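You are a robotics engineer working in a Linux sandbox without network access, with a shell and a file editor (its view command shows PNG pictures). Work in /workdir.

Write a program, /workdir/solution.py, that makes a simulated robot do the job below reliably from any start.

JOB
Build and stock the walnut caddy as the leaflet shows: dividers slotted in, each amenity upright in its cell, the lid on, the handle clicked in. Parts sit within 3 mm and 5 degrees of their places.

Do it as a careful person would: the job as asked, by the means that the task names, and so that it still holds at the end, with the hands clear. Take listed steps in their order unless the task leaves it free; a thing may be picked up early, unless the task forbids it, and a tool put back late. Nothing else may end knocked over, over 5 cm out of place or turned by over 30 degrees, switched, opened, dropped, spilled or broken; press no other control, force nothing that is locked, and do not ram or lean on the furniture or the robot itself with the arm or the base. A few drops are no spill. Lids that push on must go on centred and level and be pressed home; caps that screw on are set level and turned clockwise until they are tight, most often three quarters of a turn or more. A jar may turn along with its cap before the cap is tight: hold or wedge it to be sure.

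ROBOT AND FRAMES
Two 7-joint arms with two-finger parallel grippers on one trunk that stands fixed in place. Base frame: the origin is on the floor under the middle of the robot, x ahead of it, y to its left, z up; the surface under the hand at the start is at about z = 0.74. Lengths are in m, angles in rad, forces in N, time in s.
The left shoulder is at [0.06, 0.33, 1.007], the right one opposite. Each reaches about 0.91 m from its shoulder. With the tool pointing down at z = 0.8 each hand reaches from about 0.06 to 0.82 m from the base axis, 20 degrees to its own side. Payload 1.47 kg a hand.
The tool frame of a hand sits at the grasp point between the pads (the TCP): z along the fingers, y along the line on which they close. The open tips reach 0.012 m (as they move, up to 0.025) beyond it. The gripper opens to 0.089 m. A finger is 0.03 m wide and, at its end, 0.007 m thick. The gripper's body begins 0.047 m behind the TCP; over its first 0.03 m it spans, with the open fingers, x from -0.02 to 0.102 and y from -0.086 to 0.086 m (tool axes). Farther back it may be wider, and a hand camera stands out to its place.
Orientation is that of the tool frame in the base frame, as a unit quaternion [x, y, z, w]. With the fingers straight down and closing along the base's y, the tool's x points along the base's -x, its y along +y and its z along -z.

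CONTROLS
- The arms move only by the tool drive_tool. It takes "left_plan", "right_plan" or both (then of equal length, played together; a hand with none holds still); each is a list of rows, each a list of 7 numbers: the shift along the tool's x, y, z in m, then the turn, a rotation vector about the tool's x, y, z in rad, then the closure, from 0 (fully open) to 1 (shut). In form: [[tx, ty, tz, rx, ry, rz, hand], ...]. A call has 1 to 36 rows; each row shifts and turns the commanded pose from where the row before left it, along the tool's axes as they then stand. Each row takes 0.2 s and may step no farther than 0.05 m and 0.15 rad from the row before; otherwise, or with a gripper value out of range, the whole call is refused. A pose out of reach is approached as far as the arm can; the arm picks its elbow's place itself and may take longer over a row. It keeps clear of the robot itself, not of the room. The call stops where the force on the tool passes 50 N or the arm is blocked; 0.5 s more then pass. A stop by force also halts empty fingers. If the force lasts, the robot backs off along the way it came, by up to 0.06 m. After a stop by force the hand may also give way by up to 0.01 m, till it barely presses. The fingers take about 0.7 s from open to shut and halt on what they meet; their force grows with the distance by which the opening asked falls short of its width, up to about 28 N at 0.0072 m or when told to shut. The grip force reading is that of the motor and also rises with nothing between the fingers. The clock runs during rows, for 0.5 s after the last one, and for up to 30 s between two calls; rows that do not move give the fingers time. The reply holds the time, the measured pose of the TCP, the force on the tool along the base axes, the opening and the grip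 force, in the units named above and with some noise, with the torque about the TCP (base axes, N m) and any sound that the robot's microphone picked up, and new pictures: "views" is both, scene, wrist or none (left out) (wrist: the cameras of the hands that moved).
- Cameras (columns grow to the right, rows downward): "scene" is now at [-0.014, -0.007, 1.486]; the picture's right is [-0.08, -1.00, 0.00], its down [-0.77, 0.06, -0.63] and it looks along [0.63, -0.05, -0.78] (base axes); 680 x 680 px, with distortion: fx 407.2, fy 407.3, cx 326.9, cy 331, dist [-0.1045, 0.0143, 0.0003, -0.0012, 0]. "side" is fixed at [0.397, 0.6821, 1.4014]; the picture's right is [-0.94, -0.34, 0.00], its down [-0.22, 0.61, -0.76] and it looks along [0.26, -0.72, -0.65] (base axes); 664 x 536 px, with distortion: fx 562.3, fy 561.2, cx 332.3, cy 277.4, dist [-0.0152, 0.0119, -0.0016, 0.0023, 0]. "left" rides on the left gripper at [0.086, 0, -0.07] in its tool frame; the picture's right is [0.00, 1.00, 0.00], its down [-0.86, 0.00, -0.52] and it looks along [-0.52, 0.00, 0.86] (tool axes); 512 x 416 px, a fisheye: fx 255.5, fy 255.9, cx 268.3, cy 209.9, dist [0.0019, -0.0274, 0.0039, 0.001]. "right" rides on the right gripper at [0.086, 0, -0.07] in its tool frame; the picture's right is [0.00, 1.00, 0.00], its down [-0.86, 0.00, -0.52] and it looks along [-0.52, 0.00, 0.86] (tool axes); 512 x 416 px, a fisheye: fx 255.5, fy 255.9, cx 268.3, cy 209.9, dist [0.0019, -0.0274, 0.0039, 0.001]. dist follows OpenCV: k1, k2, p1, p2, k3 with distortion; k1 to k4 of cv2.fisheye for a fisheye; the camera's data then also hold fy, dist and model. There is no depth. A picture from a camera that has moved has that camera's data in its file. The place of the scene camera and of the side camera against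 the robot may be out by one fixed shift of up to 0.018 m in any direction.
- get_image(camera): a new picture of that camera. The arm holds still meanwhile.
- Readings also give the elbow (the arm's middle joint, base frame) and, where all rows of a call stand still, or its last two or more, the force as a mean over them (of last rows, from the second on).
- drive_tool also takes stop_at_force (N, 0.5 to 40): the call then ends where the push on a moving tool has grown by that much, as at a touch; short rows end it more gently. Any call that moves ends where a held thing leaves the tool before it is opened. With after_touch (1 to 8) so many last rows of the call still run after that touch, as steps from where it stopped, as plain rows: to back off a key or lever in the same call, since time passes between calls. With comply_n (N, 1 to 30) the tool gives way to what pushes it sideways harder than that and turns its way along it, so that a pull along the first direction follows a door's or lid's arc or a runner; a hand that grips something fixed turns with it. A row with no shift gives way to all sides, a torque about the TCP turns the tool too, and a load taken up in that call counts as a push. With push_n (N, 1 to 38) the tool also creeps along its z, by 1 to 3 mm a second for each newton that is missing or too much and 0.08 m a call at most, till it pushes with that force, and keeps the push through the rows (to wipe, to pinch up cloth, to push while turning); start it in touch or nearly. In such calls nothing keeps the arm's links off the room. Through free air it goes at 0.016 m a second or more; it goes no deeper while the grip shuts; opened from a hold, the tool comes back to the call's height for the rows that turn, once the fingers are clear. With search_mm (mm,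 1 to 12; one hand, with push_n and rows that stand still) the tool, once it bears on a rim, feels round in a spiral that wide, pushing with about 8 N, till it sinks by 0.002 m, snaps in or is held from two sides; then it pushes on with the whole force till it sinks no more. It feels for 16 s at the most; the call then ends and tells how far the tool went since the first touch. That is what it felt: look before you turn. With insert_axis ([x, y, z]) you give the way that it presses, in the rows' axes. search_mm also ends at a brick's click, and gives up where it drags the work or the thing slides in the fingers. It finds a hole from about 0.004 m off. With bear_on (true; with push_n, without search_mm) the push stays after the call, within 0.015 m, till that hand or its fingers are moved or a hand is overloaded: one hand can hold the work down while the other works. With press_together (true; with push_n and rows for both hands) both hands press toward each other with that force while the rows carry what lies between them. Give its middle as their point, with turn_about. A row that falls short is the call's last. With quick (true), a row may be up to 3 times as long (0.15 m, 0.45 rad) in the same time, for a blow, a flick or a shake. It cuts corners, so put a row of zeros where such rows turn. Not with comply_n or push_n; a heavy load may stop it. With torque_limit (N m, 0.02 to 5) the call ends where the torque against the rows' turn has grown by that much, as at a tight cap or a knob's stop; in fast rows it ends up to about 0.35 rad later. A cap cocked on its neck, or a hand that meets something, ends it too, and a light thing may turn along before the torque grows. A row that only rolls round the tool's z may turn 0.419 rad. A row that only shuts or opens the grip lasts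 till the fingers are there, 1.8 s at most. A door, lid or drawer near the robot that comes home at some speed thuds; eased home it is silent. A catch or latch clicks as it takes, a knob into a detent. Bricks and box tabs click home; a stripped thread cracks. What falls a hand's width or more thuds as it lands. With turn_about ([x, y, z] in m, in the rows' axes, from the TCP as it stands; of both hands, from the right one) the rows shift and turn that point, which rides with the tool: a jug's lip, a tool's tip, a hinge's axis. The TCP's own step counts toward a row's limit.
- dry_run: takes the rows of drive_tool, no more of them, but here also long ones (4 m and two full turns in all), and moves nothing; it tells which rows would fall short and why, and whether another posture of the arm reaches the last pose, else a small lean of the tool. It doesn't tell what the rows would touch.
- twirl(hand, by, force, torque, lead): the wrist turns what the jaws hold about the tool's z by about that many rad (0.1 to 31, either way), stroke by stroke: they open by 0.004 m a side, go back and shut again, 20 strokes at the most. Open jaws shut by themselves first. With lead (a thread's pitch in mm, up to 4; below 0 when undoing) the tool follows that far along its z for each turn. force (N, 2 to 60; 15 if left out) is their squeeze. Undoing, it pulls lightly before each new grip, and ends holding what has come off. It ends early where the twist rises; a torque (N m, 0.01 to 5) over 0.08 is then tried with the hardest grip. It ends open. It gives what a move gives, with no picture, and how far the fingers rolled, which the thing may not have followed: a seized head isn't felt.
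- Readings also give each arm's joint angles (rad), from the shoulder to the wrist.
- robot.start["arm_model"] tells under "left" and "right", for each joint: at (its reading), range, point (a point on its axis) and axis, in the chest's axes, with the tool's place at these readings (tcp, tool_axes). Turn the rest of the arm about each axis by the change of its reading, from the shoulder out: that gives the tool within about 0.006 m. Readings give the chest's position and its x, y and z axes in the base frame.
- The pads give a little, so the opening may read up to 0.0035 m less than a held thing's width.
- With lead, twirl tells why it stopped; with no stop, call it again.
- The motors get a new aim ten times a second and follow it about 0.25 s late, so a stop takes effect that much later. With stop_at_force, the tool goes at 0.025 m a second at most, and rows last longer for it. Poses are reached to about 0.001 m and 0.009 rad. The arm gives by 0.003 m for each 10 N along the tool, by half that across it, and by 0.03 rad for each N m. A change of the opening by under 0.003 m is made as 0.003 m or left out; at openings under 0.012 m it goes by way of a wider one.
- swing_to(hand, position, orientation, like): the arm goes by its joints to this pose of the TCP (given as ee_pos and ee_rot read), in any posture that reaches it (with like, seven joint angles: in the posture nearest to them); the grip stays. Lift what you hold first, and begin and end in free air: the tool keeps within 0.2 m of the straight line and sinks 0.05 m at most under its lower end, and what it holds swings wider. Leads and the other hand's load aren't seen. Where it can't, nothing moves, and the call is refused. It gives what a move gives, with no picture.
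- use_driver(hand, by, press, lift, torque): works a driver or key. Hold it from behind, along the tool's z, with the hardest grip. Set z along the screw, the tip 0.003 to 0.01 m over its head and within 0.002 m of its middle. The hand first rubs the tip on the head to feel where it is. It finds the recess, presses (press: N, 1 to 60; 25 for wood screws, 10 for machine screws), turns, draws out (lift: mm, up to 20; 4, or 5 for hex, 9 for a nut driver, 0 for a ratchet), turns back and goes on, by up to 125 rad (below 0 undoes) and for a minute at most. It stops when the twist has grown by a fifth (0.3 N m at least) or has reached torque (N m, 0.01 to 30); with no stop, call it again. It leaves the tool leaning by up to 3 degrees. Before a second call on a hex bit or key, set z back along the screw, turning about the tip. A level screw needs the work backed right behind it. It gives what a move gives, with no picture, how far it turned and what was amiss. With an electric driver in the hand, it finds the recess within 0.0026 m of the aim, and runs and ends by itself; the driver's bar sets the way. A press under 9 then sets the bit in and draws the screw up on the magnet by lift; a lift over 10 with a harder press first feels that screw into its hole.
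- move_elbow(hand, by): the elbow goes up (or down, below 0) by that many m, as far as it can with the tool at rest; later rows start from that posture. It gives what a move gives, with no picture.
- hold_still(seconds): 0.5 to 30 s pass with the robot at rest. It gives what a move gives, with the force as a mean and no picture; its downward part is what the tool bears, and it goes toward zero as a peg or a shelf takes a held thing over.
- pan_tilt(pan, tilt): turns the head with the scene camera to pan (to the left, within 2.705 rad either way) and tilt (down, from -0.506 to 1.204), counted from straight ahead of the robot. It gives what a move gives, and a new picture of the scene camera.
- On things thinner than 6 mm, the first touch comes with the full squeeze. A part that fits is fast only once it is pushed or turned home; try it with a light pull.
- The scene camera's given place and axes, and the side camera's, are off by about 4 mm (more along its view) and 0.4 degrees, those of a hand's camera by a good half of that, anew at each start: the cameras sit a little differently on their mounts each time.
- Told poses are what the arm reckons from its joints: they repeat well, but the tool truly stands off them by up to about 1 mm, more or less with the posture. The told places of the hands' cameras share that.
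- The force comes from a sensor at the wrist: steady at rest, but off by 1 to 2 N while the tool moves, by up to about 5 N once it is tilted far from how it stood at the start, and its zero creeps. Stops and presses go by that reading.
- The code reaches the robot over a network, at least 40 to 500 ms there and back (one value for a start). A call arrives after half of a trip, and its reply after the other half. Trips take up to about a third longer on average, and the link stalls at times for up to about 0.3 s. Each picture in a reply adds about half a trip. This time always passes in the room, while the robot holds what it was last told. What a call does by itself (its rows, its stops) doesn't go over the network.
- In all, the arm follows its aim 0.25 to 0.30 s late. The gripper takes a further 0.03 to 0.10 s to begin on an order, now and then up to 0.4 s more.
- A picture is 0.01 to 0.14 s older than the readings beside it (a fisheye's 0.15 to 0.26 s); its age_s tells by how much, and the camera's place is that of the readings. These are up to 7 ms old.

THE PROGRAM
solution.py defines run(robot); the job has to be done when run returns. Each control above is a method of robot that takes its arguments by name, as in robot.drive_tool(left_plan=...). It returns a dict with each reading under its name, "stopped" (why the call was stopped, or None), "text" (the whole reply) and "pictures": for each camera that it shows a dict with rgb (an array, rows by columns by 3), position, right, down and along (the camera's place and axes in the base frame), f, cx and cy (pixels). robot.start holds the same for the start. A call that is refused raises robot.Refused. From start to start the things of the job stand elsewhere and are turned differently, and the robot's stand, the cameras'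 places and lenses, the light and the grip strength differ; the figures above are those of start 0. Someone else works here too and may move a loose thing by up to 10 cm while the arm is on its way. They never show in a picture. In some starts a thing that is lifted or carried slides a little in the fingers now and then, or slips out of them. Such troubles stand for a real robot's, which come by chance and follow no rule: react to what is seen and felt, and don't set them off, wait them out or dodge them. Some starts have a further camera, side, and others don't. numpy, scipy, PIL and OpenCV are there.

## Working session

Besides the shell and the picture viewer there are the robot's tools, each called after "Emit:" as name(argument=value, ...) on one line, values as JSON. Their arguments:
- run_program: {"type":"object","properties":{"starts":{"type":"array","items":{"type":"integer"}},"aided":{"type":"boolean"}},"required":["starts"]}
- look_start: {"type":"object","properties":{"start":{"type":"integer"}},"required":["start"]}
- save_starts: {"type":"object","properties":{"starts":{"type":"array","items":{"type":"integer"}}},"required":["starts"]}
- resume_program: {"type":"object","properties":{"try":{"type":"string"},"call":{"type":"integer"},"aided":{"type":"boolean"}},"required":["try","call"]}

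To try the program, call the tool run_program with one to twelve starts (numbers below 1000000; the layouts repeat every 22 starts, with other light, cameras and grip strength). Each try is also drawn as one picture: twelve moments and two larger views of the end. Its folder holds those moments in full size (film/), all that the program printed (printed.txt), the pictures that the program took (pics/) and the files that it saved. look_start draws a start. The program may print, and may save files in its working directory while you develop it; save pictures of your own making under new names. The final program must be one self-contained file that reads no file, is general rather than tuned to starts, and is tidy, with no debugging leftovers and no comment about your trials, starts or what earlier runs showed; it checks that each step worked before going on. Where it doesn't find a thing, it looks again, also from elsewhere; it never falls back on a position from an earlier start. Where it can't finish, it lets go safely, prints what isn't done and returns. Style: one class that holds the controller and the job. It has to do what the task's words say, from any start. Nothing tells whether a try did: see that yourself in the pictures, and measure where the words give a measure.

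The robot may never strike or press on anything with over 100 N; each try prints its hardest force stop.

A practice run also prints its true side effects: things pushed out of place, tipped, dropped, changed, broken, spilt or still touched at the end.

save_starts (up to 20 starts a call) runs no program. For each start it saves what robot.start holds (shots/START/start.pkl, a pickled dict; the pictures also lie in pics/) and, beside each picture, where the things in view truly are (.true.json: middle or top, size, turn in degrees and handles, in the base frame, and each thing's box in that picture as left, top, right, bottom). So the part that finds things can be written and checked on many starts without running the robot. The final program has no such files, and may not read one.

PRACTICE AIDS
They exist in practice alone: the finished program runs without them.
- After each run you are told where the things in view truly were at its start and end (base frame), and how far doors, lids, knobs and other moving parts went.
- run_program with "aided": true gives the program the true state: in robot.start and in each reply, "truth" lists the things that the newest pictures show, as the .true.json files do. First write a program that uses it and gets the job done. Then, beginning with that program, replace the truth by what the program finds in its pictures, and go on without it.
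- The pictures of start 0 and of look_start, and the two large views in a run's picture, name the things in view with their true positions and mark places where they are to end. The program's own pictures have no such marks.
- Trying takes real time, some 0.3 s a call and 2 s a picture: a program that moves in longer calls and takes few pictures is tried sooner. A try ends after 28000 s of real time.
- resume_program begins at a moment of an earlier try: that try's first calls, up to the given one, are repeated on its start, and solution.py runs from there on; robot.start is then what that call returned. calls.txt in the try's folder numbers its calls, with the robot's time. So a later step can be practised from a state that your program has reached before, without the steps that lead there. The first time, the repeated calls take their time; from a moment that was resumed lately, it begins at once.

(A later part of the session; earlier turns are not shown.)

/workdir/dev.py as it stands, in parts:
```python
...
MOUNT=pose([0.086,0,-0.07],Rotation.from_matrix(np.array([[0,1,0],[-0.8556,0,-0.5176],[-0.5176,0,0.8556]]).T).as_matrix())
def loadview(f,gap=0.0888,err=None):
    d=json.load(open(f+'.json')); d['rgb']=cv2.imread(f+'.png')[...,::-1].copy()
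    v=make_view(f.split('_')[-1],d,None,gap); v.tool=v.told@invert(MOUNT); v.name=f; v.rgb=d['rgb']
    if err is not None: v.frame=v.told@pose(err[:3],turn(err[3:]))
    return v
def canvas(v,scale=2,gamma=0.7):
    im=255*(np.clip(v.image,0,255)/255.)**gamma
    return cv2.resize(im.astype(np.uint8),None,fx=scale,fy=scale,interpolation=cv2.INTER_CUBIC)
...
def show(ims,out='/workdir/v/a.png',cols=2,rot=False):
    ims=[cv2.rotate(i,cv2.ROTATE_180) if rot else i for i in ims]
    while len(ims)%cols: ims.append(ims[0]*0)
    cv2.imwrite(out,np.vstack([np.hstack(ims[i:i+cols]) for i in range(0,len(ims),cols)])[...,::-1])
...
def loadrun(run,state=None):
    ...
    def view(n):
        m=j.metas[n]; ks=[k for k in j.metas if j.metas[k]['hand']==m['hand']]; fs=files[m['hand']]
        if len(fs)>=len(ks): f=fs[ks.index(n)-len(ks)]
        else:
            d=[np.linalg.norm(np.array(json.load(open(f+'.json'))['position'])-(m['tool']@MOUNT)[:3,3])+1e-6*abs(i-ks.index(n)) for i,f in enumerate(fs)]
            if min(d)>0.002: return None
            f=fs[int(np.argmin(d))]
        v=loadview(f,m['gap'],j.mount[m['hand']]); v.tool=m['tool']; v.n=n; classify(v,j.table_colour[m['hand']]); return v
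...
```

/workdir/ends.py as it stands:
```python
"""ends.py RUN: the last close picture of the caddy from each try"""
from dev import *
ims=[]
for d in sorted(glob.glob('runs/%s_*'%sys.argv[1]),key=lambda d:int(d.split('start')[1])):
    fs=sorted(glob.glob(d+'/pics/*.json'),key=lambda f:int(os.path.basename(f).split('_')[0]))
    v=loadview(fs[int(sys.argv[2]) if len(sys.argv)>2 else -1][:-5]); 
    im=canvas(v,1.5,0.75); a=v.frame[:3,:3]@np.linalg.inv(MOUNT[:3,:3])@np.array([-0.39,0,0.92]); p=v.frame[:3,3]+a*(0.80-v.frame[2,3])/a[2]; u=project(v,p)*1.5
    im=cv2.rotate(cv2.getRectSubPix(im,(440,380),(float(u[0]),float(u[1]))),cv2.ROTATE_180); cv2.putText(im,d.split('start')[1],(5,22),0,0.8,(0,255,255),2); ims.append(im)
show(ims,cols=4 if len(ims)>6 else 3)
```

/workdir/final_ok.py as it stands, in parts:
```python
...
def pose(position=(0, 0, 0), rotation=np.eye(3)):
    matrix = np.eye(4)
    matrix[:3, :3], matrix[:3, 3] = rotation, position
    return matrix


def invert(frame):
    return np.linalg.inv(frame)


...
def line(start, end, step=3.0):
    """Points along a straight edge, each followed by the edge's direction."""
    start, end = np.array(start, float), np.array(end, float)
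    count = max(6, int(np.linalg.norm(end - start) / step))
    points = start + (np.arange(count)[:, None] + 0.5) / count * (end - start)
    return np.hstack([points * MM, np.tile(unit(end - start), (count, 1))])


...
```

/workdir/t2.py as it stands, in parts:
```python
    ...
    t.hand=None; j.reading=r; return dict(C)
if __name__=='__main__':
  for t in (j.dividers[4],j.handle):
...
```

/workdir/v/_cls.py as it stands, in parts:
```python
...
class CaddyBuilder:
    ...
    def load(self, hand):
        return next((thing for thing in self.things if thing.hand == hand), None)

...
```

Emit:
run_program(starts=[200,201,202,203,204,205,206,207,208,209,210,211])

```text
start 200: the program ran to its end; ended at 1056 s after 506 calls; force stops 0; side effects: none; picture: runs/038_start200/film.png
truly, at the start (base frame, m): long divider middle [0.68, 0.085, 0.767], turned -90.0 degrees; long divider middle [0.718, 0.085, 0.767], turned -90.0 degrees; short divider middle [0.605, 0.395, 0.767], turned 0.0 degrees; short divider middle [0.605, 0.35, 0.767], turned 0.0 degrees; short divider middle [0.605, 0.305, 0.767], turned 0.0 degrees; mouth rinse middle [0.844, -0.311, 0.756], turned 93.0 degrees; hair balm middle [0.731, -0.078, 0.798], turned -95.0 degrees; bath foam middle [0.677, -0.207, 0.798], turned -84.0 degrees; hand cream middle [0.761, -0.178, 0.798], turned -25.0 degrees; sewing kit carton middle [0.592, -0.215, 0.785], turned -101.0 degrees; shoe sponge carton middle [0.65, -0.15, 0.785], turned -92.0 degrees; cotton buds carton middle [0.569, -0.15, 0.785], turned -87.0 degrees; shaving foam carton middle [0.671, -0.084, 0.785], turned 128.0 degrees; face scrub pot middle [0.535, -0.242, 0.775], turned 167.0 degrees; body butter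 pot middle [0.431, -0.233, 0.763], turned -107.0 degrees; foot soak pot middle [0.569, -0.078, 0.775], turned -90.0 degrees
truly, at the end (base frame, m): long divider middle [0.532, 0.105, 0.777], turned -90.0 degrees; long divider middle [0.584, 0.105, 0.777], turned -90.0 degrees; short divider middle [0.558, 0.157, 0.777], turned 0.0 degrees; short divider middle [0.558, 0.105, 0.777], turned 0.0 degrees; short divider middle [0.558, 0.053, 0.777], turned 0.0 degrees; mouth rinse middle [0.61, 0.183, 0.808], turned 82.0 degrees; hair balm middle [0.61, 0.131, 0.808], turned -80.0 degrees; bath foam middle [0.609, 0.079, 0.808], turned -56.0 degrees; hand cream middle [0.611, 0.028, 0.808], turned -10.0 degrees; sewing kit carton middle [0.558, 0.184, 0.795], turned 0.0 degrees; shoe sponge carton middle [0.558, 0.132, 0.795], turned -90.0 degrees; cotton buds carton middle [0.558, 0.079, 0.795], turned -90.0 degrees; shaving foam carton middle [0.558, 0.027, 0.795], turned 90.0 degrees; face scrub pot middle [0.506, 0.183, 0.785], turned -164.0 degrees; body butter pot middle [0.506, 0.13, 0.785], turned -78.0 degrees; foot soak pot middle [0.507, 0.079, 0.785], turned -76.0 degrees
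The caddy is built and stocked.

start 201: the program ran to its end; ended at 1232 s after 506 calls; force stops 0; side effects: none; picture: runs/038_start201/film.png
truly, at the start (base frame, m): long divider middle [0.68, 0.035, 0.767], turned -90.0 degrees; long divider middle [0.718, 0.035, 0.767], turned -90.0 degrees; short divider middle [0.605, 0.345, 0.767], turned 0.0 degrees; short divider middle [0.605, 0.3, 0.767], turned 0.0 degrees; short divider middle [0.605, 0.255, 0.767], turned 0.0 degrees; mouth rinse middle [0.731, -0.272, 0.798], turned -110.0 degrees; hair balm middle [0.749, -0.129, 0.798], turned -131.0 degrees; bath foam middle [0.648, -0.29, 0.798], turned 3.0 degrees; hand cream middle [0.731, -0.2, 0.798], turned -65.0 degrees; sewing kit carton middle [0.569, -0.272, 0.785], turned -97.0 degrees; shoe sponge carton middle [0.65, -0.2, 0.785], turned -92.0 degrees; cotton buds carton middle [0.573, -0.207, 0.785], turned 47.0 degrees; shaving foam carton middle [0.65, -0.128, 0.785], turned -82.0 degrees; face scrub pot middle [0.401, -0.152, 0.763], turned 158.0 degrees; body butter pot middle [0.394, -0.283, 0.759], turned -91.0 degrees; foot soak pot middle [0.569, -0.128, 0.775], turned -90.0 degrees
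truly, at the end (base frame, m): long divider middle [0.532, 0.055, 0.777], turned -90.0 degrees; long divider middle [0.584, 0.055, 0.777], turned -90.0 degrees; short divider middle [0.558, 0.108, 0.777], turned 0.0 degrees; short divider middle [0.558, 0.055, 0.777], turned 0.0 degrees; short divider middle [0.558, 0.003, 0.777], turned 0.0 degrees; mouth rinse middle [0.611, 0.132, 0.808], turned -81.0 degrees; hair balm middle [0.61, 0.081, 0.808], turned -116.0 degrees; bath foam middle [0.611, 0.029, 0.808], turned 34.0 degrees; hand cream middle [0.611, -0.023, 0.808], turned -50.0 degrees; sewing kit carton middle [0.557, 0.134, 0.795], turned 0.0 degrees; shoe sponge carton middle [0.559, 0.082, 0.795], turned -90.0 degrees; cotton buds carton middle [0.558, 0.029, 0.795], turned 90.0 degrees; shaving foam carton middle [0.558, -0.023, 0.795], turned -90.0 degrees; face scrub pot middle [0.506, 0.133, 0.785], turned -173.0 degrees; body butter pot middle [0.507, 0.081, 0.785], turned -41.0 degrees; foot soak pot middle [0.506, 0.029, 0.785], turned -76.0 degrees
The caddy is built and stocked.

start 202: the program ran to its end; ended at 991 s after 427 calls; force stops 0; side effects: none; picture: runs/038_start202/film.png
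truly, at the start (base frame, m): long divider middle [0.68, 0.135, 0.767], turned -90.0 degrees; long divider middle [0.718, 0.135, 0.767], turned -90.0 degrees; short divider middle [0.605, 0.445, 0.767], turned 0.0 degrees; short divider middle [0.605, 0.4, 0.767], turned 0.0 degrees; short divider middle [0.605, 0.355, 0.767], turned 0.0 degrees; mouth rinse middle [0.731, -0.199, 0.798], turned -1.0 degrees; hair balm middle [0.659, -0.034, 0.798], turned -11.0 degrees; bath foam middle [0.628, -0.172, 0.798], turned -51.0 degrees; hand cream middle [0.725, -0.118, 0.798], turned 100.0 degrees; sewing kit carton middle [0.569, -0.172, 0.785], turned -97.0 degrees; shoe sponge carton middle [0.65, -0.1, 0.785], turned -92.0 degrees; cotton buds carton middle [0.569, -0.1, 0.785], turned -87.0 degrees; shaving foam carton middle [0.691, 0.293, 0.785], turned 175.0 degrees; face scrub pot middle [0.511, -0.014, 0.775], turned -9.0 degrees; body butter pot middle [0.404, -0.173, 0.763], turned -62.0 degrees; foot soak pot middle [0.569, -0.028, 0.775], turned -90.0 degrees
truly, at the end (base frame, m): long divider middle [0.532, 0.155, 0.777], turned -90.0 degrees; long divider middle [0.584, 0.155, 0.777], turned -90.0 degrees; short divider middle [0.558, 0.208, 0.777], turned 0.0 degrees; short divider middle [0.558, 0.155, 0.777], turned 0.0 degrees; short divider middle [0.558, 0.103, 0.777], turned 0.0 degrees; mouth rinse middle [0.61, 0.233, 0.808], turned 44.0 degrees; hair balm middle [0.611, 0.18, 0.808], turned 4.0 degrees; bath foam middle [0.61, 0.13, 0.808], turned -21.0 degrees; hand cream middle [0.611, 0.077, 0.808], turned 115.0 degrees; sewing kit carton middle [0.559, 0.233, 0.795], turned -90.0 degrees; shoe sponge carton middle [0.558, 0.181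, 0.795], turned -90.0 degrees; cotton buds carton middle [0.558, 0.128, 0.795], turned -90.0 degrees; shaving foam carton middle [0.558, 0.077, 0.795], turned 90.0 degrees; face scrub pot middle [0.506, 0.233, 0.785], turned 21.0 degrees; body butter pot middle [0.508, 0.182, 0.785], turned -17.0 degrees; foot soak pot middle [0.506, 0.13, 0.785], turned -76.0 degrees
The caddy is built and stocked.

start 203: the program ran to its end; ended at 1141 s after 526 calls; force stops 0; side effects: none; picture: runs/038_start203/film.png
truly, at the start (base frame, m): long divider middle [0.68, 0.035, 0.767], turned -90.0 degrees; long divider middle [0.718, 0.035, 0.767], turned -90.0 degrees; short divider middle [0.605, 0.345, 0.767], turned 0.0 degrees; short divider middle [0.605, 0.3, 0.767], turned 0.0 degrees; short divider middle [0.605, 0.255, 0.767], turned 0.0 degrees; mouth rinse middle [0.767, -0.26, 0.798], turned 0.0 degrees; hair balm middle [0.749, -0.131, 0.798], turned -87.0 degrees; bath foam middle [0.623, -0.38, 0.756], turned -1.0 degrees; hand cream middle [0.731, -0.2, 0.798], turned -65.0 degrees; sewing kit carton middle [0.569, -0.272, 0.785], turned -97.0 degrees; shoe sponge carton middle [0.647, -0.214, 0.785], turned 143.0 degrees; cotton buds carton middle [0.569, -0.2, 0.785], turned -87.0 degrees; shaving foam carton middle [0.626, -0.151, 0.785], turned -103.0 degrees; face scrub pot middle [0.398, -0.136, 0.763], turned -129.0 degrees; body butter pot middle [0.403, -0.231, 0.763], turned -145.0 degrees; foot soak pot middle [0.569, -0.128, 0.775], turned -90.0 degrees
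truly, at the end (base frame, m): long divider middle [0.532, 0.055, 0.777], turned -90.0 degrees; long divider middle [0.584, 0.056, 0.777], turned -90.0 degrees; short divider middle [0.558, 0.107, 0.777], turned 0.0 degrees; short divider middle [0.558, 0.055, 0.777], turned 0.0 degrees; short divider middle [0.559, 0.004, 0.777], turned 0.0 degrees; mouth rinse middle [0.611, 0.132, 0.808], turned 30.0 degrees; hair balm middle [0.61, 0.082, 0.808], turned -72.0 degrees; bath foam middle [0.609, 0.029, 0.808], turned 128.0 degrees; hand cream middle [0.61, -0.023, 0.808], turned -50.0 degrees; sewing kit carton middle [0.558, 0.133, 0.795], turned 0.0 degrees; shoe sponge carton middle [0.559, 0.082, 0.795], turned 180.0 degrees; cotton buds carton middle [0.559, 0.029, 0.795], turned -90.0 degrees; shaving foam carton middle [0.558, -0.023, 0.795], turned -90.0 degrees; face scrub pot middle [0.506, 0.133, 0.785], turned -100.0 degrees; body butter pot middle [0.506, 0.081, 0.785], turned -115.0 degrees; foot soak pot middle [0.505, 0.029, 0.785], turned -76.0 degrees
The caddy is built and stocked.

start 204: the program ran to its end; ended at 1016 s after 465 calls; force stops 0; side effects: none; picture: runs/038_start204/film.png
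truly, at the start (base frame, m): long divider middle [0.68, -0.065, 0.767], turned -90.0 degrees; long divider middle [0.718, -0.065, 0.767], turned -90.0 degrees; short divider middle [0.605, 0.245, 0.767], turned 0.0 degrees; short divider middle [0.605, 0.2, 0.767], turned 0.0 degrees; short divider middle [0.605, 0.155, 0.767], turned 0.0 degrees; mouth rinse middle [0.761, -0.392, 0.798], turned 2.0 degrees; hair balm middle [0.708, -0.214, 0.798], turned 38.0 degrees; bath foam middle [0.665, -0.386, 0.798], turned -169.0 degrees; hand cream middle [0.83, -0.345, 0.756], turned -88.0 degrees; sewing kit carton middle [0.588, -0.382, 0.785], turned -85.0 degrees; shoe sponge carton middle [0.65, -0.3, 0.785], turned -92.0 degrees; cotton buds carton middle [0.569, -0.3, 0.785], turned -87.0 degrees; shaving foam carton middle [0.649, -0.212, 0.785], turned -20.0 degrees; face scrub pot middle [0.468, -0.326, 0.775], turned -64.0 degrees; body butter pot middle [0.429, -0.228, 0.763], turned 105.0 degrees; foot soak pot middle [0.569, -0.228, 0.775], turned -90.0 degrees
truly, at the end (base frame, m): long divider middle [0.532, -0.045, 0.777], turned -90.0 degrees; long divider middle [0.584, -0.045, 0.777], turned -90.0 degrees; short divider middle [0.559, 0.007, 0.777], turned 0.0 degrees; short divider middle [0.558, -0.045, 0.777], turned 0.0 degrees; short divider middle [0.558, -0.097, 0.777], turned 0.0 degrees; mouth rinse middle [0.609, 0.033, 0.808], turned 47.0 degrees; hair balm middle [0.61, -0.019, 0.808], turned 52.0 degrees; bath foam middle [0.611, -0.071, 0.808], turned -139.0 degrees; hand cream middle [0.611, -0.123, 0.808], turned -128.0 degrees; sewing kit carton middle [0.558, 0.032, 0.795], turned 0.0 degrees; shoe sponge carton middle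 [0.558, -0.019, 0.795], turned -90.0 degrees; cotton buds carton middle [0.557, -0.072, 0.795], turned -90.0 degrees; shaving foam carton middle [0.558, -0.122, 0.795], turned 0.0 degrees; face scrub pot middle [0.507, 0.032, 0.785], turned -19.0 degrees; body butter pot middle [0.506, -0.02, 0.785], turned 121.0 degrees; foot soak pot middle [0.506, -0.071, 0.785], turned -76.0 degrees
The caddy is built and stocked.

start 205: the program ran to its end; ended at 960 s after 465 calls; force stops 0; side effects: none; picture: runs/038_start205/film.png
truly, at the start (base frame, m): long divider middle [0.68, 0.085, 0.767], turned -90.0 degrees; long divider middle [0.718, 0.085, 0.767], turned -90.0 degrees; short divider middle [0.605, 0.395, 0.767], turned 0.0 degrees; short divider middle [0.605, 0.35, 0.767], turned 0.0 degrees; short divider middle [0.605, 0.305, 0.767], turned 0.0 degrees; mouth rinse middle [0.654, -0.334, 0.756], turned -4.0 degrees; hair balm middle [0.731, -0.078, 0.798], turned -95.0 degrees; bath foam middle [0.626, -0.242, 0.798], turned 105.0 degrees; hand cream middle [0.731, -0.15, 0.798], turned -65.0 degrees; sewing kit carton middle [0.569, -0.222, 0.785], turned -97.0 degrees; shoe sponge carton middle [0.672, -0.16, 0.785], turned -67.0 degrees; cotton buds carton middle [0.569, -0.15, 0.785], turned -87.0 degrees; shaving foam carton middle [0.666, -0.063, 0.785], turned 20.0 degrees; face scrub pot middle [0.488, -0.222, 0.775], turned -90.0 degrees; body butter pot middle [0.427, -0.051, 0.763], turned -19.0 degrees; foot soak pot middle [0.569, -0.078, 0.775], turned -90.0 degrees
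truly, at the end (base frame, m): long divider middle [0.532, 0.105, 0.777], turned -90.0 degrees; long divider middle [0.584, 0.105, 0.777], turned -90.0 degrees; short divider middle [0.559, 0.157, 0.777], turned 0.0 degrees; short divider middle [0.558, 0.105, 0.777], turned 0.0 degrees; short divider middle [0.559, 0.053, 0.777], turned 0.0 degrees; mouth rinse middle [0.61, 0.184, 0.808], turned 143.0 degrees; hair balm middle [0.61, 0.13, 0.808], turned -80.0 degrees; bath foam middle [0.611, 0.078, 0.808], turned 135.0 degrees; hand cream middle [0.611, 0.027, 0.808], turned -50.0 degrees; sewing kit carton middle [0.557, 0.183, 0.795], turned 0.0 degrees; shoe sponge carton middle [0.558, 0.131, 0.795], turned -90.0 degrees; cotton buds carton middle [0.558, 0.078, 0.795], turned -90.0 degrees; shaving foam carton middle [0.558, 0.028, 0.795], turned 0.0 degrees; face scrub pot middle [0.506, 0.183, 0.785], turned -58.0 degrees; body butter pot middle [0.506, 0.131, 0.785], turned -19.0 degrees; foot soak pot middle [0.506, 0.079, 0.785], turned -77.0 degrees
The caddy is built and stocked.

start 206: the program ran to its end; ended at 927 s after 437 calls; force stops 0; side effects: none; picture: runs/038_start206/film.png
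truly, at the start (base frame, m): long divider middle [0.68, -0.015, 0.767], turned -90.0 degrees; long divider middle [0.718, -0.015, 0.767], turned -90.0 degrees; short divider middle [0.605, 0.295, 0.767], turned 0.0 degrees; short divider middle [0.605, 0.25, 0.767], turned 0.0 degrees; short divider middle [0.605, 0.205, 0.767], turned 0.0 degrees; mouth rinse middle [0.712, -0.349, 0.798], turned -33.0 degrees; hair balm middle [0.724, -0.201, 0.798], turned -136.0 degrees; bath foam middle [0.625, -0.308, 0.798], turned -109.0 degrees; hand cream middle [0.833, -0.28, 0.757], turned -89.0 degrees; sewing kit carton middle [0.569, -0.322, 0.785], turned -97.0 degrees; shoe sponge carton middle [0.656, -0.241, 0.785], turned -119.0 degrees; cotton buds carton middle [0.569, -0.25, 0.785], turned -87.0 degrees; shaving foam carton middle [0.645, -0.166, 0.785], turned 158.0 degrees; face scrub pot middle [0.487, -0.252, 0.775], turned 13.0 degrees; body butter pot middle [0.39, -0.213, 0.763], turned 168.0 degrees; foot soak pot middle [0.569, -0.178, 0.775], turned -90.0 degrees
truly, at the end (base frame, m): long divider middle [0.532, 0.005, 0.777], turned -90.0 degrees; long divider middle [0.584, 0.005, 0.777], turned -90.0 degrees; short divider middle [0.558, 0.057, 0.777], turned 0.0 degrees; short divider middle [0.558, 0.005, 0.777], turned 0.0 degrees; short divider middle [0.557, -0.047, 0.777], turned 0.0 degrees; mouth rinse middle [0.609, 0.083, 0.808], turned 12.0 degrees; hair balm middle [0.61, 0.032, 0.808], turned -121.0 degrees; bath foam middle [0.609, -0.02, 0.808], turned -79.0 degrees; hand cream middle [0.609, -0.074, 0.808], turned 11.0 degrees; sewing kit carton middle [0.557, 0.084, 0.795], turned 0.0 degrees; shoe sponge carton middle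 [0.558, 0.03, 0.795], turned -90.0 degrees; cotton buds carton middle [0.558, -0.021, 0.795], turned -90.0 degrees; shaving foam carton middle [0.557, -0.073, 0.795], turned 180.0 degrees; face scrub pot middle [0.507, 0.084, 0.785], turned 43.0 degrees; body butter pot middle [0.506, 0.031, 0.785], turned -178.0 degrees; foot soak pot middle [0.505, -0.021, 0.785], turned -76.0 degrees
The caddy is built and stocked.

start 207: the program ran to its end; ended at 1060 s after 502 calls; force stops 0; side effects: none; picture: runs/038_start207/film.png
truly, at the start (base frame, m): long divider middle [0.68, 0.035, 0.767], turned -90.0 degrees; long divider middle [0.718, 0.035, 0.767], turned -90.0 degrees; short divider middle [0.605, 0.345, 0.767], turned 0.0 degrees; short divider middle [0.605, 0.3, 0.767], turned 0.0 degrees; short divider middle [0.605, 0.255, 0.767], turned 0.0 degrees; mouth rinse middle [0.759, -0.287, 0.798], turned 115.0 degrees; hair balm middle [0.731, -0.128, 0.798], turned -95.0 degrees; bath foam middle [0.684, -0.279, 0.798], turned 9.0 degrees; hand cream middle [0.755, -0.196, 0.798], turned 0.0 degrees; sewing kit carton middle [0.585, -0.303, 0.785], turned 178.0 degrees; shoe sponge carton middle [0.631, -0.209, 0.785], turned -43.0 degrees; cotton buds carton middle [0.569, -0.2, 0.785], turned -87.0 degrees; shaving foam carton middle [0.65, -0.128, 0.785], turned -82.0 degrees; face scrub pot middle [0.464, -0.221, 0.775], turned 30.0 degrees; body butter pot middle [0.404, -0.091, 0.763], turned 111.0 degrees; foot soak pot middle [0.569, -0.128, 0.775], turned -90.0 degrees
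truly, at the end (base frame, m): long divider middle [0.532, 0.055, 0.777], turned -90.0 degrees; long divider middle [0.584, 0.055, 0.777], turned -90.0 degrees; short divider middle [0.558, 0.107, 0.777], turned 0.0 degrees; short divider middle [0.558, 0.056, 0.777], turned 0.0 degrees; short divider middle [0.558, 0.004, 0.777], turned 0.0 degrees; mouth rinse middle [0.609, 0.134, 0.808], turned 144.0 degrees; hair balm middle [0.61, 0.081, 0.808], turned -65.0 degrees; bath foam middle [0.61, 0.029, 0.808], turned 40.0 degrees; hand cream middle [0.61, -0.023, 0.808], turned 16.0 degrees; sewing kit carton middle [0.559, 0.134, 0.795], turned -90.0 degrees; shoe sponge carton middle [0.558, 0.081, 0.795], turned -1.0 degrees; cotton buds carton middle [0.557, 0.03, 0.795], turned -90.0 degrees; shaving foam carton middle [0.558, -0.023, 0.795], turned -90.0 degrees; face scrub pot middle [0.507, 0.133, 0.785], turned 60.0 degrees; body butter pot middle [0.505, 0.082, 0.785], turned 111.0 degrees; foot soak pot middle [0.506, 0.031, 0.785], turned -77.0 degrees
The caddy is built and stocked.

start 208: the program ran to its end; ended at 929 s after 441 calls; force stops 0; side effects: none; picture: runs/038_start208/film.png
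truly, at the start (base frame, m): long divider middle [0.68, 0.035, 0.767], turned -90.0 degrees; long divider middle [0.718, 0.035, 0.767], turned -90.0 degrees; short divider middle [0.605, 0.345, 0.767], turned 0.0 degrees; short divider middle [0.605, 0.3, 0.767], turned 0.0 degrees; short divider middle [0.605, 0.255, 0.767], turned 0.0 degrees; mouth rinse middle [0.748, -0.377, 0.756], turned 178.0 degrees; hair balm middle [0.713, -0.129, 0.798], turned -79.0 degrees; bath foam middle [0.673, -0.301, 0.798], turned -173.0 degrees; hand cream middle [0.731, -0.2, 0.798], turned -65.0 degrees; sewing kit carton middle [0.579, -0.298, 0.785], turned 82.0 degrees; shoe sponge carton middle [0.667, -0.19, 0.785], turned 138.0 degrees; cotton buds carton middle [0.569, -0.2, 0.785], turned -87.0 degrees; shaving foam carton middle [0.65, -0.128, 0.785], turned -82.0 degrees; face scrub pot middle [0.515, -0.248, 0.775], turned 178.0 degrees; body butter pot middle [0.477, -0.115, 0.775], turned -10.0 degrees; foot soak pot middle [0.569, -0.128, 0.775], turned -90.0 degrees
truly, at the end (base frame, m): long divider middle [0.532, 0.056, 0.777], turned -90.0 degrees; long divider middle [0.584, 0.056, 0.777], turned -90.0 degrees; short divider middle [0.558, 0.108, 0.777], turned 0.0 degrees; short divider middle [0.558, 0.056, 0.777], turned 0.0 degrees; short divider middle [0.558, 0.004, 0.777], turned 0.0 degrees; mouth rinse middle [0.61, 0.134, 0.808], turned -53.0 degrees; hair balm middle [0.611, 0.08, 0.808], turned -64.0 degrees; bath foam middle [0.611, 0.03, 0.808], turned -143.0 degrees; hand cream middle [0.61, -0.023, 0.808], turned -50.0 degrees; sewing kit carton middle [0.559, 0.134, 0.795], turned -180.0 degrees; shoe sponge carton middle [0.558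, 0.082, 0.795], turned -180.0 degrees; cotton buds carton middle [0.557, 0.029, 0.795], turned -90.0 degrees; shaving foam carton middle [0.559, -0.022, 0.795], turned -90.0 degrees; face scrub pot middle [0.506, 0.133, 0.785], turned -151.0 degrees; body butter pot middle [0.507, 0.082, 0.785], turned 5.0 degrees; foot soak pot middle [0.506, 0.029, 0.785], turned -75.0 degrees
The caddy is built and stocked.

start 209: the program ran to its end; ended at 1016 s after 434 calls; force stops 0; side effects: none; picture: runs/038_start209/film.png
truly, at the start (base frame, m): long divider middle [0.68, -0.065, 0.767], turned -90.0 degrees; long divider middle [0.718, -0.065, 0.767], turned -90.0 degrees; short divider middle [0.605, 0.245, 0.767], turned 0.0 degrees; short divider middle [0.605, 0.2, 0.767], turned 0.0 degrees; short divider middle [0.605, 0.155, 0.767], turned 0.0 degrees; mouth rinse middle [0.715, -0.399, 0.798], turned -91.0 degrees; hair balm middle [0.697, 0.108, 0.798], turned 180.0 degrees; bath foam middle [0.65, -0.372, 0.798], turned -80.0 degrees; hand cream middle [0.731, -0.3, 0.798], turned -65.0 degrees; sewing kit carton middle [0.569, -0.372, 0.785], turned -97.0 degrees; shoe sponge carton middle [0.642, -0.292, 0.785], turned -106.0 degrees; cotton buds carton middle [0.569, -0.3, 0.785], turned -87.0 degrees; shaving foam carton middle [0.721, -0.229, 0.785], turned 83.0 degrees; face scrub pot middle [0.413, -0.365, 0.763], turned 67.0 degrees; body butter pot middle [0.394, -0.201, 0.763], turned -94.0 degrees; foot soak pot middle [0.569, -0.228, 0.775], turned -90.0 degrees
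truly, at the end (base frame, m): long divider middle [0.532, -0.045, 0.777], turned -90.0 degrees; long divider middle [0.584, -0.045, 0.777], turned -90.0 degrees; short divider middle [0.559, 0.007, 0.777], turned 0.0 degrees; short divider middle [0.558, -0.045, 0.777], turned 0.0 degrees; short divider middle [0.558, -0.097, 0.777], turned 0.0 degrees; mouth rinse middle [0.609, 0.033, 0.808], turned -46.0 degrees; hair balm middle [0.61, -0.02, 0.808], turned -179.0 degrees; bath foam middle [0.611, -0.07, 0.808], turned -50.0 degrees; hand cream middle [0.611, -0.122, 0.808], turned -50.0 degrees; sewing kit carton middle [0.556, 0.033, 0.795], turned 0.0 degrees; shoe sponge carton middle [0.557, -0.018, 0.795], turned -91.0 degrees; cotton buds carton middle [0.557, -0.071, 0.795], turned -90.0 degrees; shaving foam carton middle [0.558, -0.123, 0.795], turned 90.0 degrees; face scrub pot middle [0.507, 0.033, 0.785], turned 112.0 degrees; body butter pot middle [0.506, -0.019, 0.785], turned -79.0 degrees; foot soak pot middle [0.506, -0.071, 0.785], turned -76.0 degrees
The caddy is built and stocked.

start 210: the program ran to its end; ended at 1257 s after 536 calls; force stops 0; side effects: none; picture: runs/038_start210/film.png
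truly, at the start (base frame, m): long divider middle [0.68, 0.035, 0.767], turned -90.0 degrees; long divider middle [0.718, 0.035, 0.767], turned -90.0 degrees; short divider middle [0.605, 0.345, 0.767], turned 0.0 degrees; short divider middle [0.605, 0.3, 0.767], turned 0.0 degrees; short divider middle [0.605, 0.255, 0.767], turned 0.0 degrees; mouth rinse middle [0.702, -0.295, 0.798], turned 171.0 degrees; hair balm middle [0.705, -0.127, 0.798], turned -6.0 degrees; bath foam middle [0.646, -0.379, 0.756], turned -174.0 degrees; hand cream middle [0.843, -0.203, 0.756], turned 89.0 degrees; sewing kit carton middle [0.569, -0.272, 0.785], turned -97.0 degrees; shoe sponge carton middle [0.65, -0.2, 0.785], turned -92.0 degrees; cotton buds carton middle [0.569, -0.2, 0.785], turned -87.0 degrees; shaving foam carton middle [0.634, -0.111, 0.785], turned -106.0 degrees; face scrub pot middle [0.403, -0.282, 0.759], turned 97.0 degrees; body butter pot middle [0.384, -0.182, 0.763], turned -35.0 degrees; foot soak pot middle [0.56, -0.111, 0.775], turned 66.0 degrees
truly, at the end (base frame, m): long divider middle [0.532, 0.056, 0.777], turned -90.0 degrees; long divider middle [0.584, 0.056, 0.777], turned -90.0 degrees; short divider middle [0.558, 0.108, 0.777], turned 0.0 degrees; short divider middle [0.558, 0.056, 0.777], turned 0.0 degrees; short divider middle [0.558, 0.004, 0.777], turned 0.0 degrees; mouth rinse middle [0.611, 0.135, 0.808], turned -145.0 degrees; hair balm middle [0.61, 0.081, 0.808], turned 9.0 degrees; bath foam middle [0.609, 0.03, 0.808], turned -145.0 degrees; hand cream middle [0.61, -0.023, 0.808], turned 172.0 degrees; sewing kit carton middle [0.557, 0.134, 0.795], turned 0.0 degrees; shoe sponge carton middle [0.559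, 0.082, 0.795], turned -90.0 degrees; cotton buds carton middle [0.558, 0.03, 0.795], turned -90.0 degrees; shaving foam carton middle [0.558, -0.021, 0.795], turned -90.0 degrees; face scrub pot middle [0.507, 0.134, 0.785], turned -129.0 degrees; body butter pot middle [0.506, 0.081, 0.785], turned -6.0 degrees; foot soak pot middle [0.505, 0.029, 0.785], turned 66.0 degrees
The caddy is built and stocked.

start 211: the program ran to its end; ended at 1184 s after 521 calls; force stops 0; side effects: none; picture: runs/038_start211/film.png
truly, at the start (base frame, m): long divider middle [0.68, 0.035, 0.767], turned -90.0 degrees; long divider middle [0.718, 0.035, 0.767], turned -90.0 degrees; short divider middle [0.605, 0.345, 0.767], turned 0.0 degrees; short divider middle [0.605, 0.3, 0.767], turned 0.0 degrees; short divider middle [0.605, 0.255, 0.767], turned 0.0 degrees; mouth rinse middle [0.704, -0.36, 0.756], turned 1.0 degrees; hair balm middle [0.731, -0.128, 0.798], turned -95.0 degrees; bath foam middle [0.629, -0.357, 0.756], turned -4.0 degrees; hand cream middle [0.752, -0.214, 0.798], turned 108.0 degrees; sewing kit carton middle [0.575, -0.256, 0.785], turned -68.0 degrees; shoe sponge carton middle [0.652, -0.236, 0.785], turned 150.0 degrees; cotton buds carton middle [0.569, -0.2, 0.785], turned -87.0 degrees; shaving foam carton middle [0.65, -0.128, 0.785], turned -82.0 degrees; face scrub pot middle [0.552, -0.35, 0.758], turned -176.0 degrees; body butter pot middle [0.4, -0.247, 0.763], turned 120.0 degrees; foot soak pot middle [0.569, -0.128, 0.775], turned -90.0 degrees
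truly, at the end (base frame, m): long divider middle [0.532, 0.055, 0.777], turned -90.0 degrees; long divider middle [0.584, 0.055, 0.777], turned -90.0 degrees; short divider middle [0.558, 0.108, 0.777], turned 0.0 degrees; short divider middle [0.558, 0.055, 0.777], turned 0.0 degrees; short divider middle [0.558, 0.004, 0.777], turned 0.0 degrees; mouth rinse middle [0.61, 0.133, 0.808], turned 8.0 degrees; hair balm middle [0.61, 0.081, 0.808], turned -65.0 degrees; bath foam middle [0.609, 0.029, 0.808], turned 173.0 degrees; hand cream middle [0.61, -0.023, 0.808], turned 124.0 degrees; sewing kit carton middle [0.557, 0.134, 0.795], turned 1.0 degrees; shoe sponge carton middle [0.558, 0.082, 0.795], turned -180.0 degrees; cotton buds carton middle [0.558, 0.03, 0.795], turned -90.0 degrees; shaving foam carton middle [0.558, -0.021, 0.795], turned -90.0 degrees; face scrub pot middle [0.506, 0.133, 0.785], turned -102.0 degrees; body butter pot middle [0.507, 0.081, 0.785], turned 150.0 degrees; foot soak pot middle [0.506, 0.03, 0.785], turned -76.0 degrees
The caddy is built and stocked.
```

```bash
cd /workdir && md5sum solution.py final_ok.py && ls runs | tail -14 && python ends.py 038; ls runs/038_start200 | head; cat seq.py
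```

```text
a42888083871ffaa0522f286f1ad6262  solution.py
a42888083871ffaa0522f286f1ad6262  final_ok.py
036_start196
037_start190
038_start200
038_start201
038_start202
038_start203
038_start204
038_start205
038_start206
038_start207
038_start208
038_start209
038_start210
038_start211
calls.txt
film
film.png
pics
printed.txt
solution.py
"""seq.py RUN from to [step]: thumbnails of the program's pictures"""
from dev import *
d='runs/'+sys.argv[1]
fs=[f[:-5] for f in sorted(glob.glob(d+'/pics/*.json'),key=lambda f:int(os.path.basename(f).split('_')[0])) if '/000_' not in f and '.true' not in f]
calls=[l.split() for l in open(d+'/calls.txt') if 'get_image' in l]
ims=[]
for f,c in list(zip(fs,calls)):
    if int(sys.argv[2])<=int(c[0])<=int(sys.argv[3]):
        v=loadview(f); im=cv2.rotate(cv2.resize(canvas(v,1),(240,195),interpolation=cv2.INTER_AREA),cv2.ROTATE_180)
        cv2.putText(im,c[0]+v.hand[0],(3,16),0,0.6,(0,255,255),2); ims.append(im)
print(len(ims)); show(ims[::int(sys.argv[4]) if len(sys.argv)>4 else 1],cols=8)
```

View /workdir/v/a.png

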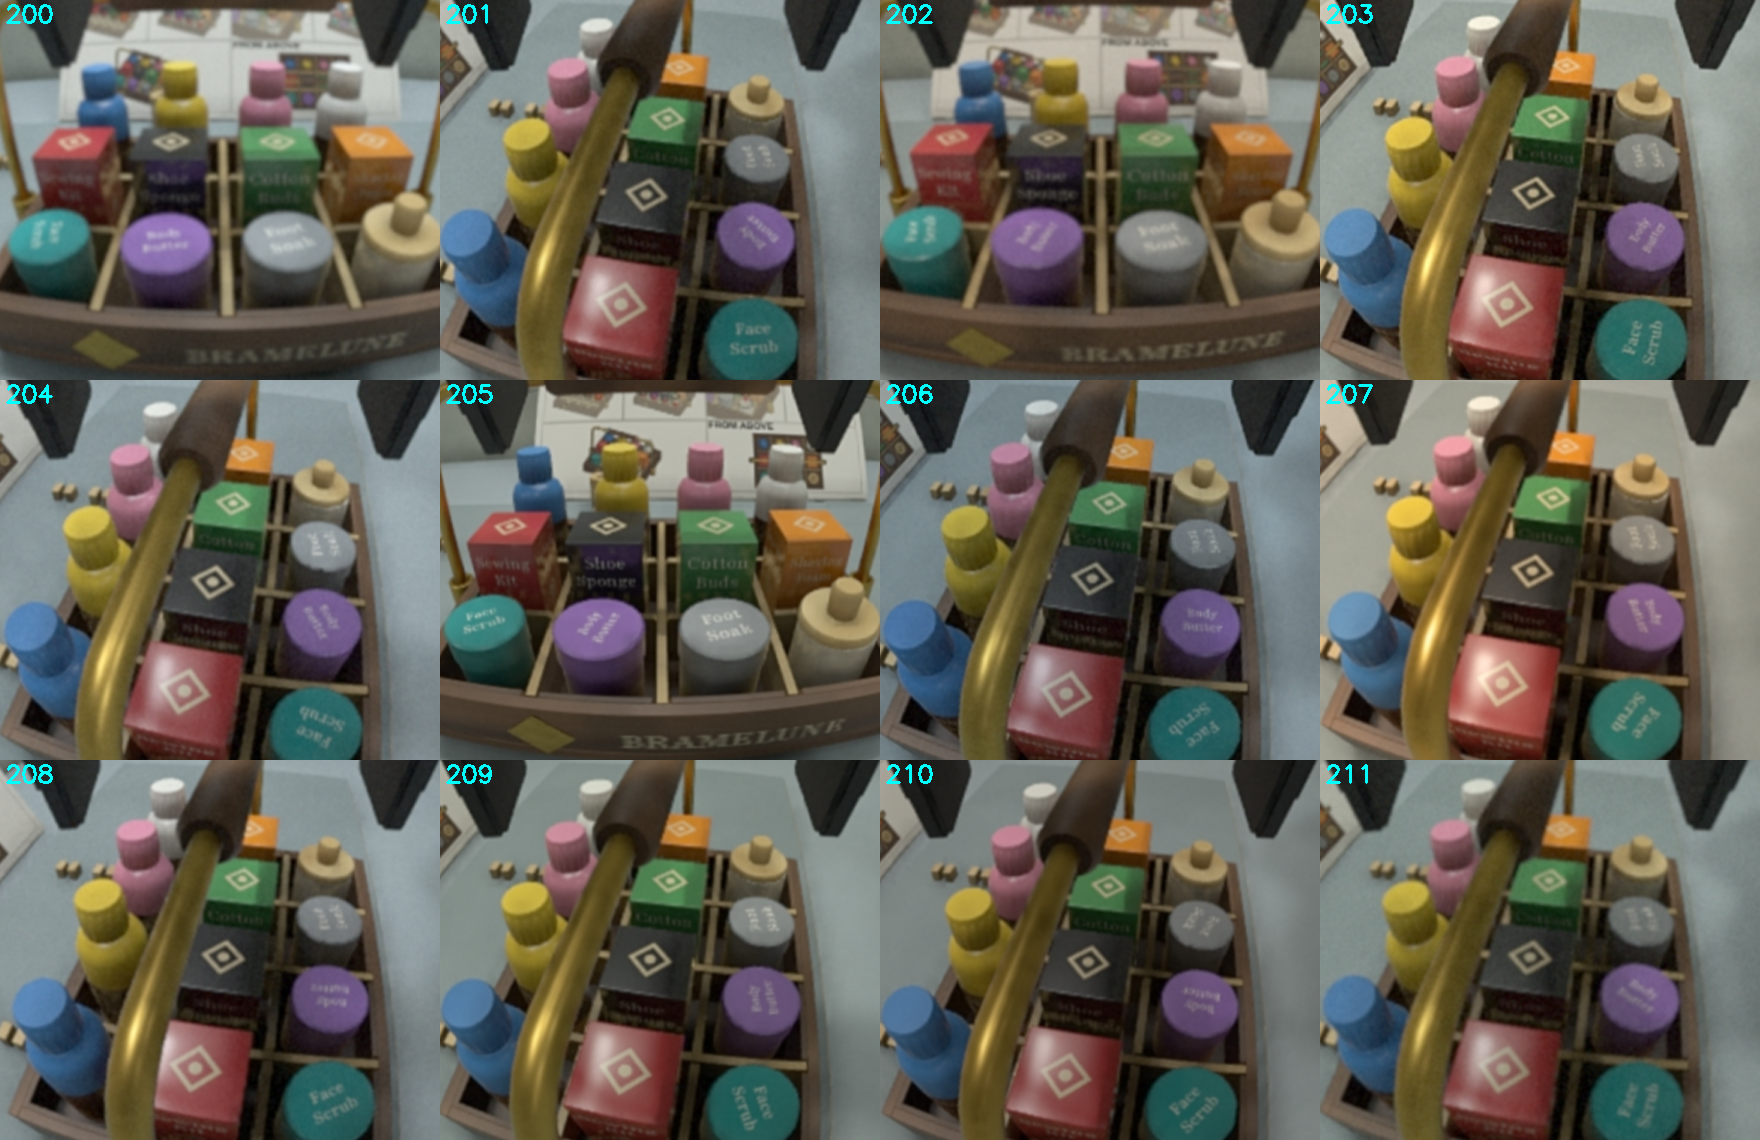

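```bash
cd /workdir && sed -n '1,6p;60,90p' runs/038_start200/calls.txt | cut -c1-220; ls runs/038_start200/film runs/038_start200/pics | head -30; cat runs/038_start200/printed.txt; md5sum runs/038_start2*/solution.py | cut -c1-8 | sort | uniq -c
```

```text
1 2.1 s swing_to
2 5.1 s drive_tool
3 5.2 s get_image
4 8.0 s swing_to
5 9.8 s drive_tool
6 9.8 s get_image
60 132.9 s get_image
61 136.3 s drive_tool
62 136.3 s get_image
63 144.6 s drive_tool
64 147.1 s swing_to
65 151.5 s drive_tool
66 151.6 s get_image
67 154.3 s drive_tool
68 156.5 s drive_tool
69 157.9 s drive_tool
70 160.1 s drive_tool
71 162.3 s drive_tool
72 162.4 s get_image
73 164.6 s swing_to
74 166.4 s drive_tool
75 166.5 s get_image
76 168.7 s drive_tool
77 171.9 s swing_to
78 173.5 s drive_tool
79 176.5 s drive_tool
80 178.3 s drive_tool
81 180.5 s drive_tool
82 184.5 s drive_tool
83 185.7 s drive_tool
84 187.1 s drive_tool
85 188.9 s drive_tool
86 189.0 s get_image
87 192.6 s drive_tool
88 192.6 s get_image
89 195.6 s drive_tool
90 197.8 s drive_tool
runs/038_start200/film:
00_0s.png
01_37s.png
02_59s.png
03_130s.png
04_196s.png
05_243s.png
06_342s.png
07_428s.png
08_597s.png
09_824s.png
10_922s.png
11_1056s.png

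runs/038_start200/pics:
000_left.json
000_left.png
000_right.json
000_right.png
000_scene.json
000_scene.png
000_side.json
000_side.png
004_right.json
004_right.png
007_right.json
007_right.png
010_right.json
010_right.png
013_right.json
The caddy is built and stocked.
     12 a4288808
```

```bash
cd /workdir && cat > steps.py <<'EOF'
"""calls spent on each step of a log-less try, from where the pictures were taken"""
from dev import *
TY=dict(zip(range(200,212),(.105,.055,.155,.055,-.045,.105,.005,.055,.056,-.045,.056,.055)))
names='LD LD SD SD SD mouth hair bath hand sew shoe cotton shave jar face body foot lid handle'.split()
places=[(-.026,0),(.026,0),(0,-.052),(0,0),(0,.052)]+[(.052,y) for y in (.078,.026,-.026,-.078)]+[(0,y) for y in (.078,.026,-.026,-.078)]+[(-.052,y) for y in (-.078,.078,.026,-.026,-.078)]+[(0,0)]
def pics(s):
    d=f'runs/038_start{s}'
    fs=[f for f in sorted(glob.glob(d+'/pics/*.json'),key=lambda f:int(os.path.basename(f).split('_')[0])) if '/000_' not in f and '.true' not in f]
    calls=[int(l.split()[0]) for l in open(d+'/calls.txt') if 'get_image' in l]
    out=[]
    for f,c in zip(fs,calls):
        j=json.load(open(f)); T=pose(j['position'],np.array([j['right'],j['down'],j['along']]).T)@invert(MOUNT)
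        out.append((c,f.split('_')[-1][0],T))
    return out,len(fs),len(calls)
if __name__=='__main__':
  for s in range(200,212):
    P,a,b=pics(s); line=[]
    for c,h,T in P:
        x,y,z=T[:3,3]-[.558,TY[s],0]
        over=abs(x)<.085 and abs(y)<.11 and z<.96
        line.append((c,('T' if over else '.') ))
    runs=[]
    for c,k in line:
        if runs and runs[-1][0]==k: runs[-1][1].append(c)
        else: runs.append([k,[c]])
    print(s,a,b,' '.join((f'{r[0]}:' if k=='.' else '')+k*len(r) if len(r)<6 else f'{r[0]}:{k}x{len(r)}' for k,r in runs).replace('. T','.T'))
EOF
python steps.py
```

```text
200 122 122 3:.x8 24:Tx14 58:....T 75:.T 88:.T 97:.T 110:.x6 T 134:..T 151:.T 160:.T 175:.T 184:.TT 201:....TT 233:.TT 246:.x9 TT 281:.TT 294:.TT 308:.TT 321:.TT 334:.TT 348:.TT 362:.TT 376:.TT 391:.TTTTT 418:.T 427:.TTTT 448:....TTT 476:...TTT
201 118 118 4:.x8 25:Tx14 59:.x9 T 95:.T 108:.TTTT 132:.T 141:..T 158:.T 167:.TT 187:.T 196:.TT 213:..T 228:.TTTT 255:.TT 269:.TT 282:.TT 296:.TT 309:.TT 323:.TT 336:.TT 351:.TT 368:.x8 TT 418:. 424:Tx6 447:. 453:Tx6 473:....TTTT
202 97 97 4:.x8 25:Tx14 59:.T 68:.T 81:.T 90:..T 104:.T 113:.T 127:.T 136:..T 150:.T 159:.TT 178:.TT 193:.TT 209:.TT 223:.TT 238:.TT 251:.TT 266:.TT 283:.TT 299:.TT 315:.TT 328:.TT 343:.TTTTT 369:.TTTTT 393:....TTT
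203 126 126 4:.x8 25:Tx14 59:....T 78:.T 91:.TTTT 115:.T 124:..T 143:.T 152:.TT 168:.T 177:.TT 194:..T 208:.TT 221:.TTTT 248:.TT 262:.TT 275:.TT 288:.T 297:..T 309:.TT 325:.....TT 355:.TT 371:.TT 385:. 391:Tx12 434:. 440:Tx6 461:....TTTT 491:....TTTT
204 109 109 4:.x8 25:Tx14 59:.x7 T 84:..T 101:.TTTT 127:.T 136:..T 152:.T 161:.TT 178:.T 187:.T 204:..T 217:.TT 230:.TT 246:....TT 277:.TT 292:.TT 306:.TT 320:.TT 335:.TT 349:.TT 362:.TT 377:. 383:Tx6 403:. 409:Tx6 432:...TTTT
205 106 106 3:.x8 24:Tx14 58:....T 75:..T 92:.T 101:.T 114:.T 123:..T 146:.T 155:.T 168:.T 177:.TT 196:.TT 211:.TT 226:.TT 241:.TT 255:.TT 270:.TT 285:.TT 299:.TT 312:.TT 327:.TT 342:.TT 356:.TTTTT 383:....TTT 411:.TTTTT 436:...TTT
206 103 103 4:.x8 25:Tx14 57:.T 66:.T 78:.TTTT 104:.T 113:..T 129:.T 138:..T 155:.T 164:.T 180:.TT 194:.TT 207:.TT 222:....TT 253:.TT 267:.TT 280:.TT 293:.TT 307:.TT 321:.TT 334:.TT 348:. 354:Tx6 377:. 383:Tx6 404:....TTTT
207 120 120 4:.x8 25:Tx14 59:....T 76:.T 89:.TTTT 113:.T 122:.T 138:.T 147:.TT 163:.T 172:.TT 190:..T 204:.TT 218:.TT 232:.TT 246:.TT 260:.T 269:..TTT 294:.TT 307:.TT 321:.TT 337:.TT 352:.TT 366:. 372:Tx6 394:.TTTT 411:....TTTT 438:. 444:Tx6 464:....TTTT
208 105 105 4:.x8 25:Tx14 59:....T 76:.T 89:.TT 100:.T 113:.T 122:..T 143:.T 152:.TT 168:.T 177:.TT 196:.T 205:..T 218:.TT 231:.TT 244:.TT 258:.TT 272:.TT 285:.TT 300:.TT 313:.TT 326:.TT 340:.TT 354:. 360:Tx6 383:. 389:Tx6 411:...TTTT
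209 104 104 4:.x8 23:Tx14 55:.T 64:.T 77:.TTTT 103:.T 112:..T 128:.T 137:.TT 153:.T 162:..T 185:.TT 201:..T 217:.....TT 238:.TT 251:.TT 266:.TT 281:.TT 294:.TT 308:.TT 322:.TT 335:.TT 349:. 355:Tx6 375:. 381:Tx6 403:...TTTT
210 127 127 4:.x8 25:Tx14 59:.x15 T 112:.T 125:.TT 136:.T 149:.T 158:.T 171:.T 180:.TT 196:.T 205:.TT 222:..T 235:.TT 250:.TT 266:....TT 297:.TT 311:.TT 325:.TT 338:.TT 354:.....TT 389:.x7 TT 436:.TT 449:. 455:Tx6 475:. 481:Tx6 502:....TTTT
211 129 129 4:.x8 25:Tx14 59:.x10 T 93:.T 106:.TTTT 130:.T 139:..T 156:.x6 T 180:.TT 196:.T 205:.TT 221:.TT 235:.TT 251:.TT 265:.TT 279:.TT 292:.TT 305:.TT 319:.TT 334:.TT 350:.x15 TT 418:.TT 432:. 438:Tx6 460:. 466:Tx6 487:....TTTT
```

```bash
cd /workdir && cat > sheet.py <<'EOF'
from dev import *
def strip(s,a,b):
    d=f'runs/038_start{s}'
    fs=[f[:-5] for f in sorted(glob.glob(d+'/pics/*.json'),key=lambda f:int(os.path.basename(f).split('_')[0])) if '/000_' not in f and '.true' not in f]
    calls=[l.split() for l in open(d+'/calls.txt') if 'get_image' in l]
    ims=[]
    for f,c in zip(fs,calls):
        if a<=int(c[0])<=b:
            v=loadview(f); im=cv2.rotate(cv2.resize(canvas(v,1),(240,195),interpolation=cv2.INTER_AREA),cv2.ROTATE_180)
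            cv2.putText(im,f'{s}/'+c[0]+v.hand[0],(3,16),0,0.6,(255,255,0),2); ims.append(im)
    return ims+[ims[0]*0]
sheets={'a':[(200,110,134),(200,246,280),(200,391,470),(201,368,417),(203,288,354)],
        'b':[(203,385,490),(205,356,410),(207,260,293),(207,394,437),(209,217,237)],
        'c':[(210,354,435),(211,156,179),(211,350,417),(204,84,100),(205,75,91)]}
for k,parts in sheets.items():
    ims=[i for p in parts for i in strip(*p)]; print(k,len(ims)); show(ims,f'/workdir/v/s_{k}.png',cols=8)
EOF
python sheet.py
```

```text
a 68
b 73
c 51
```

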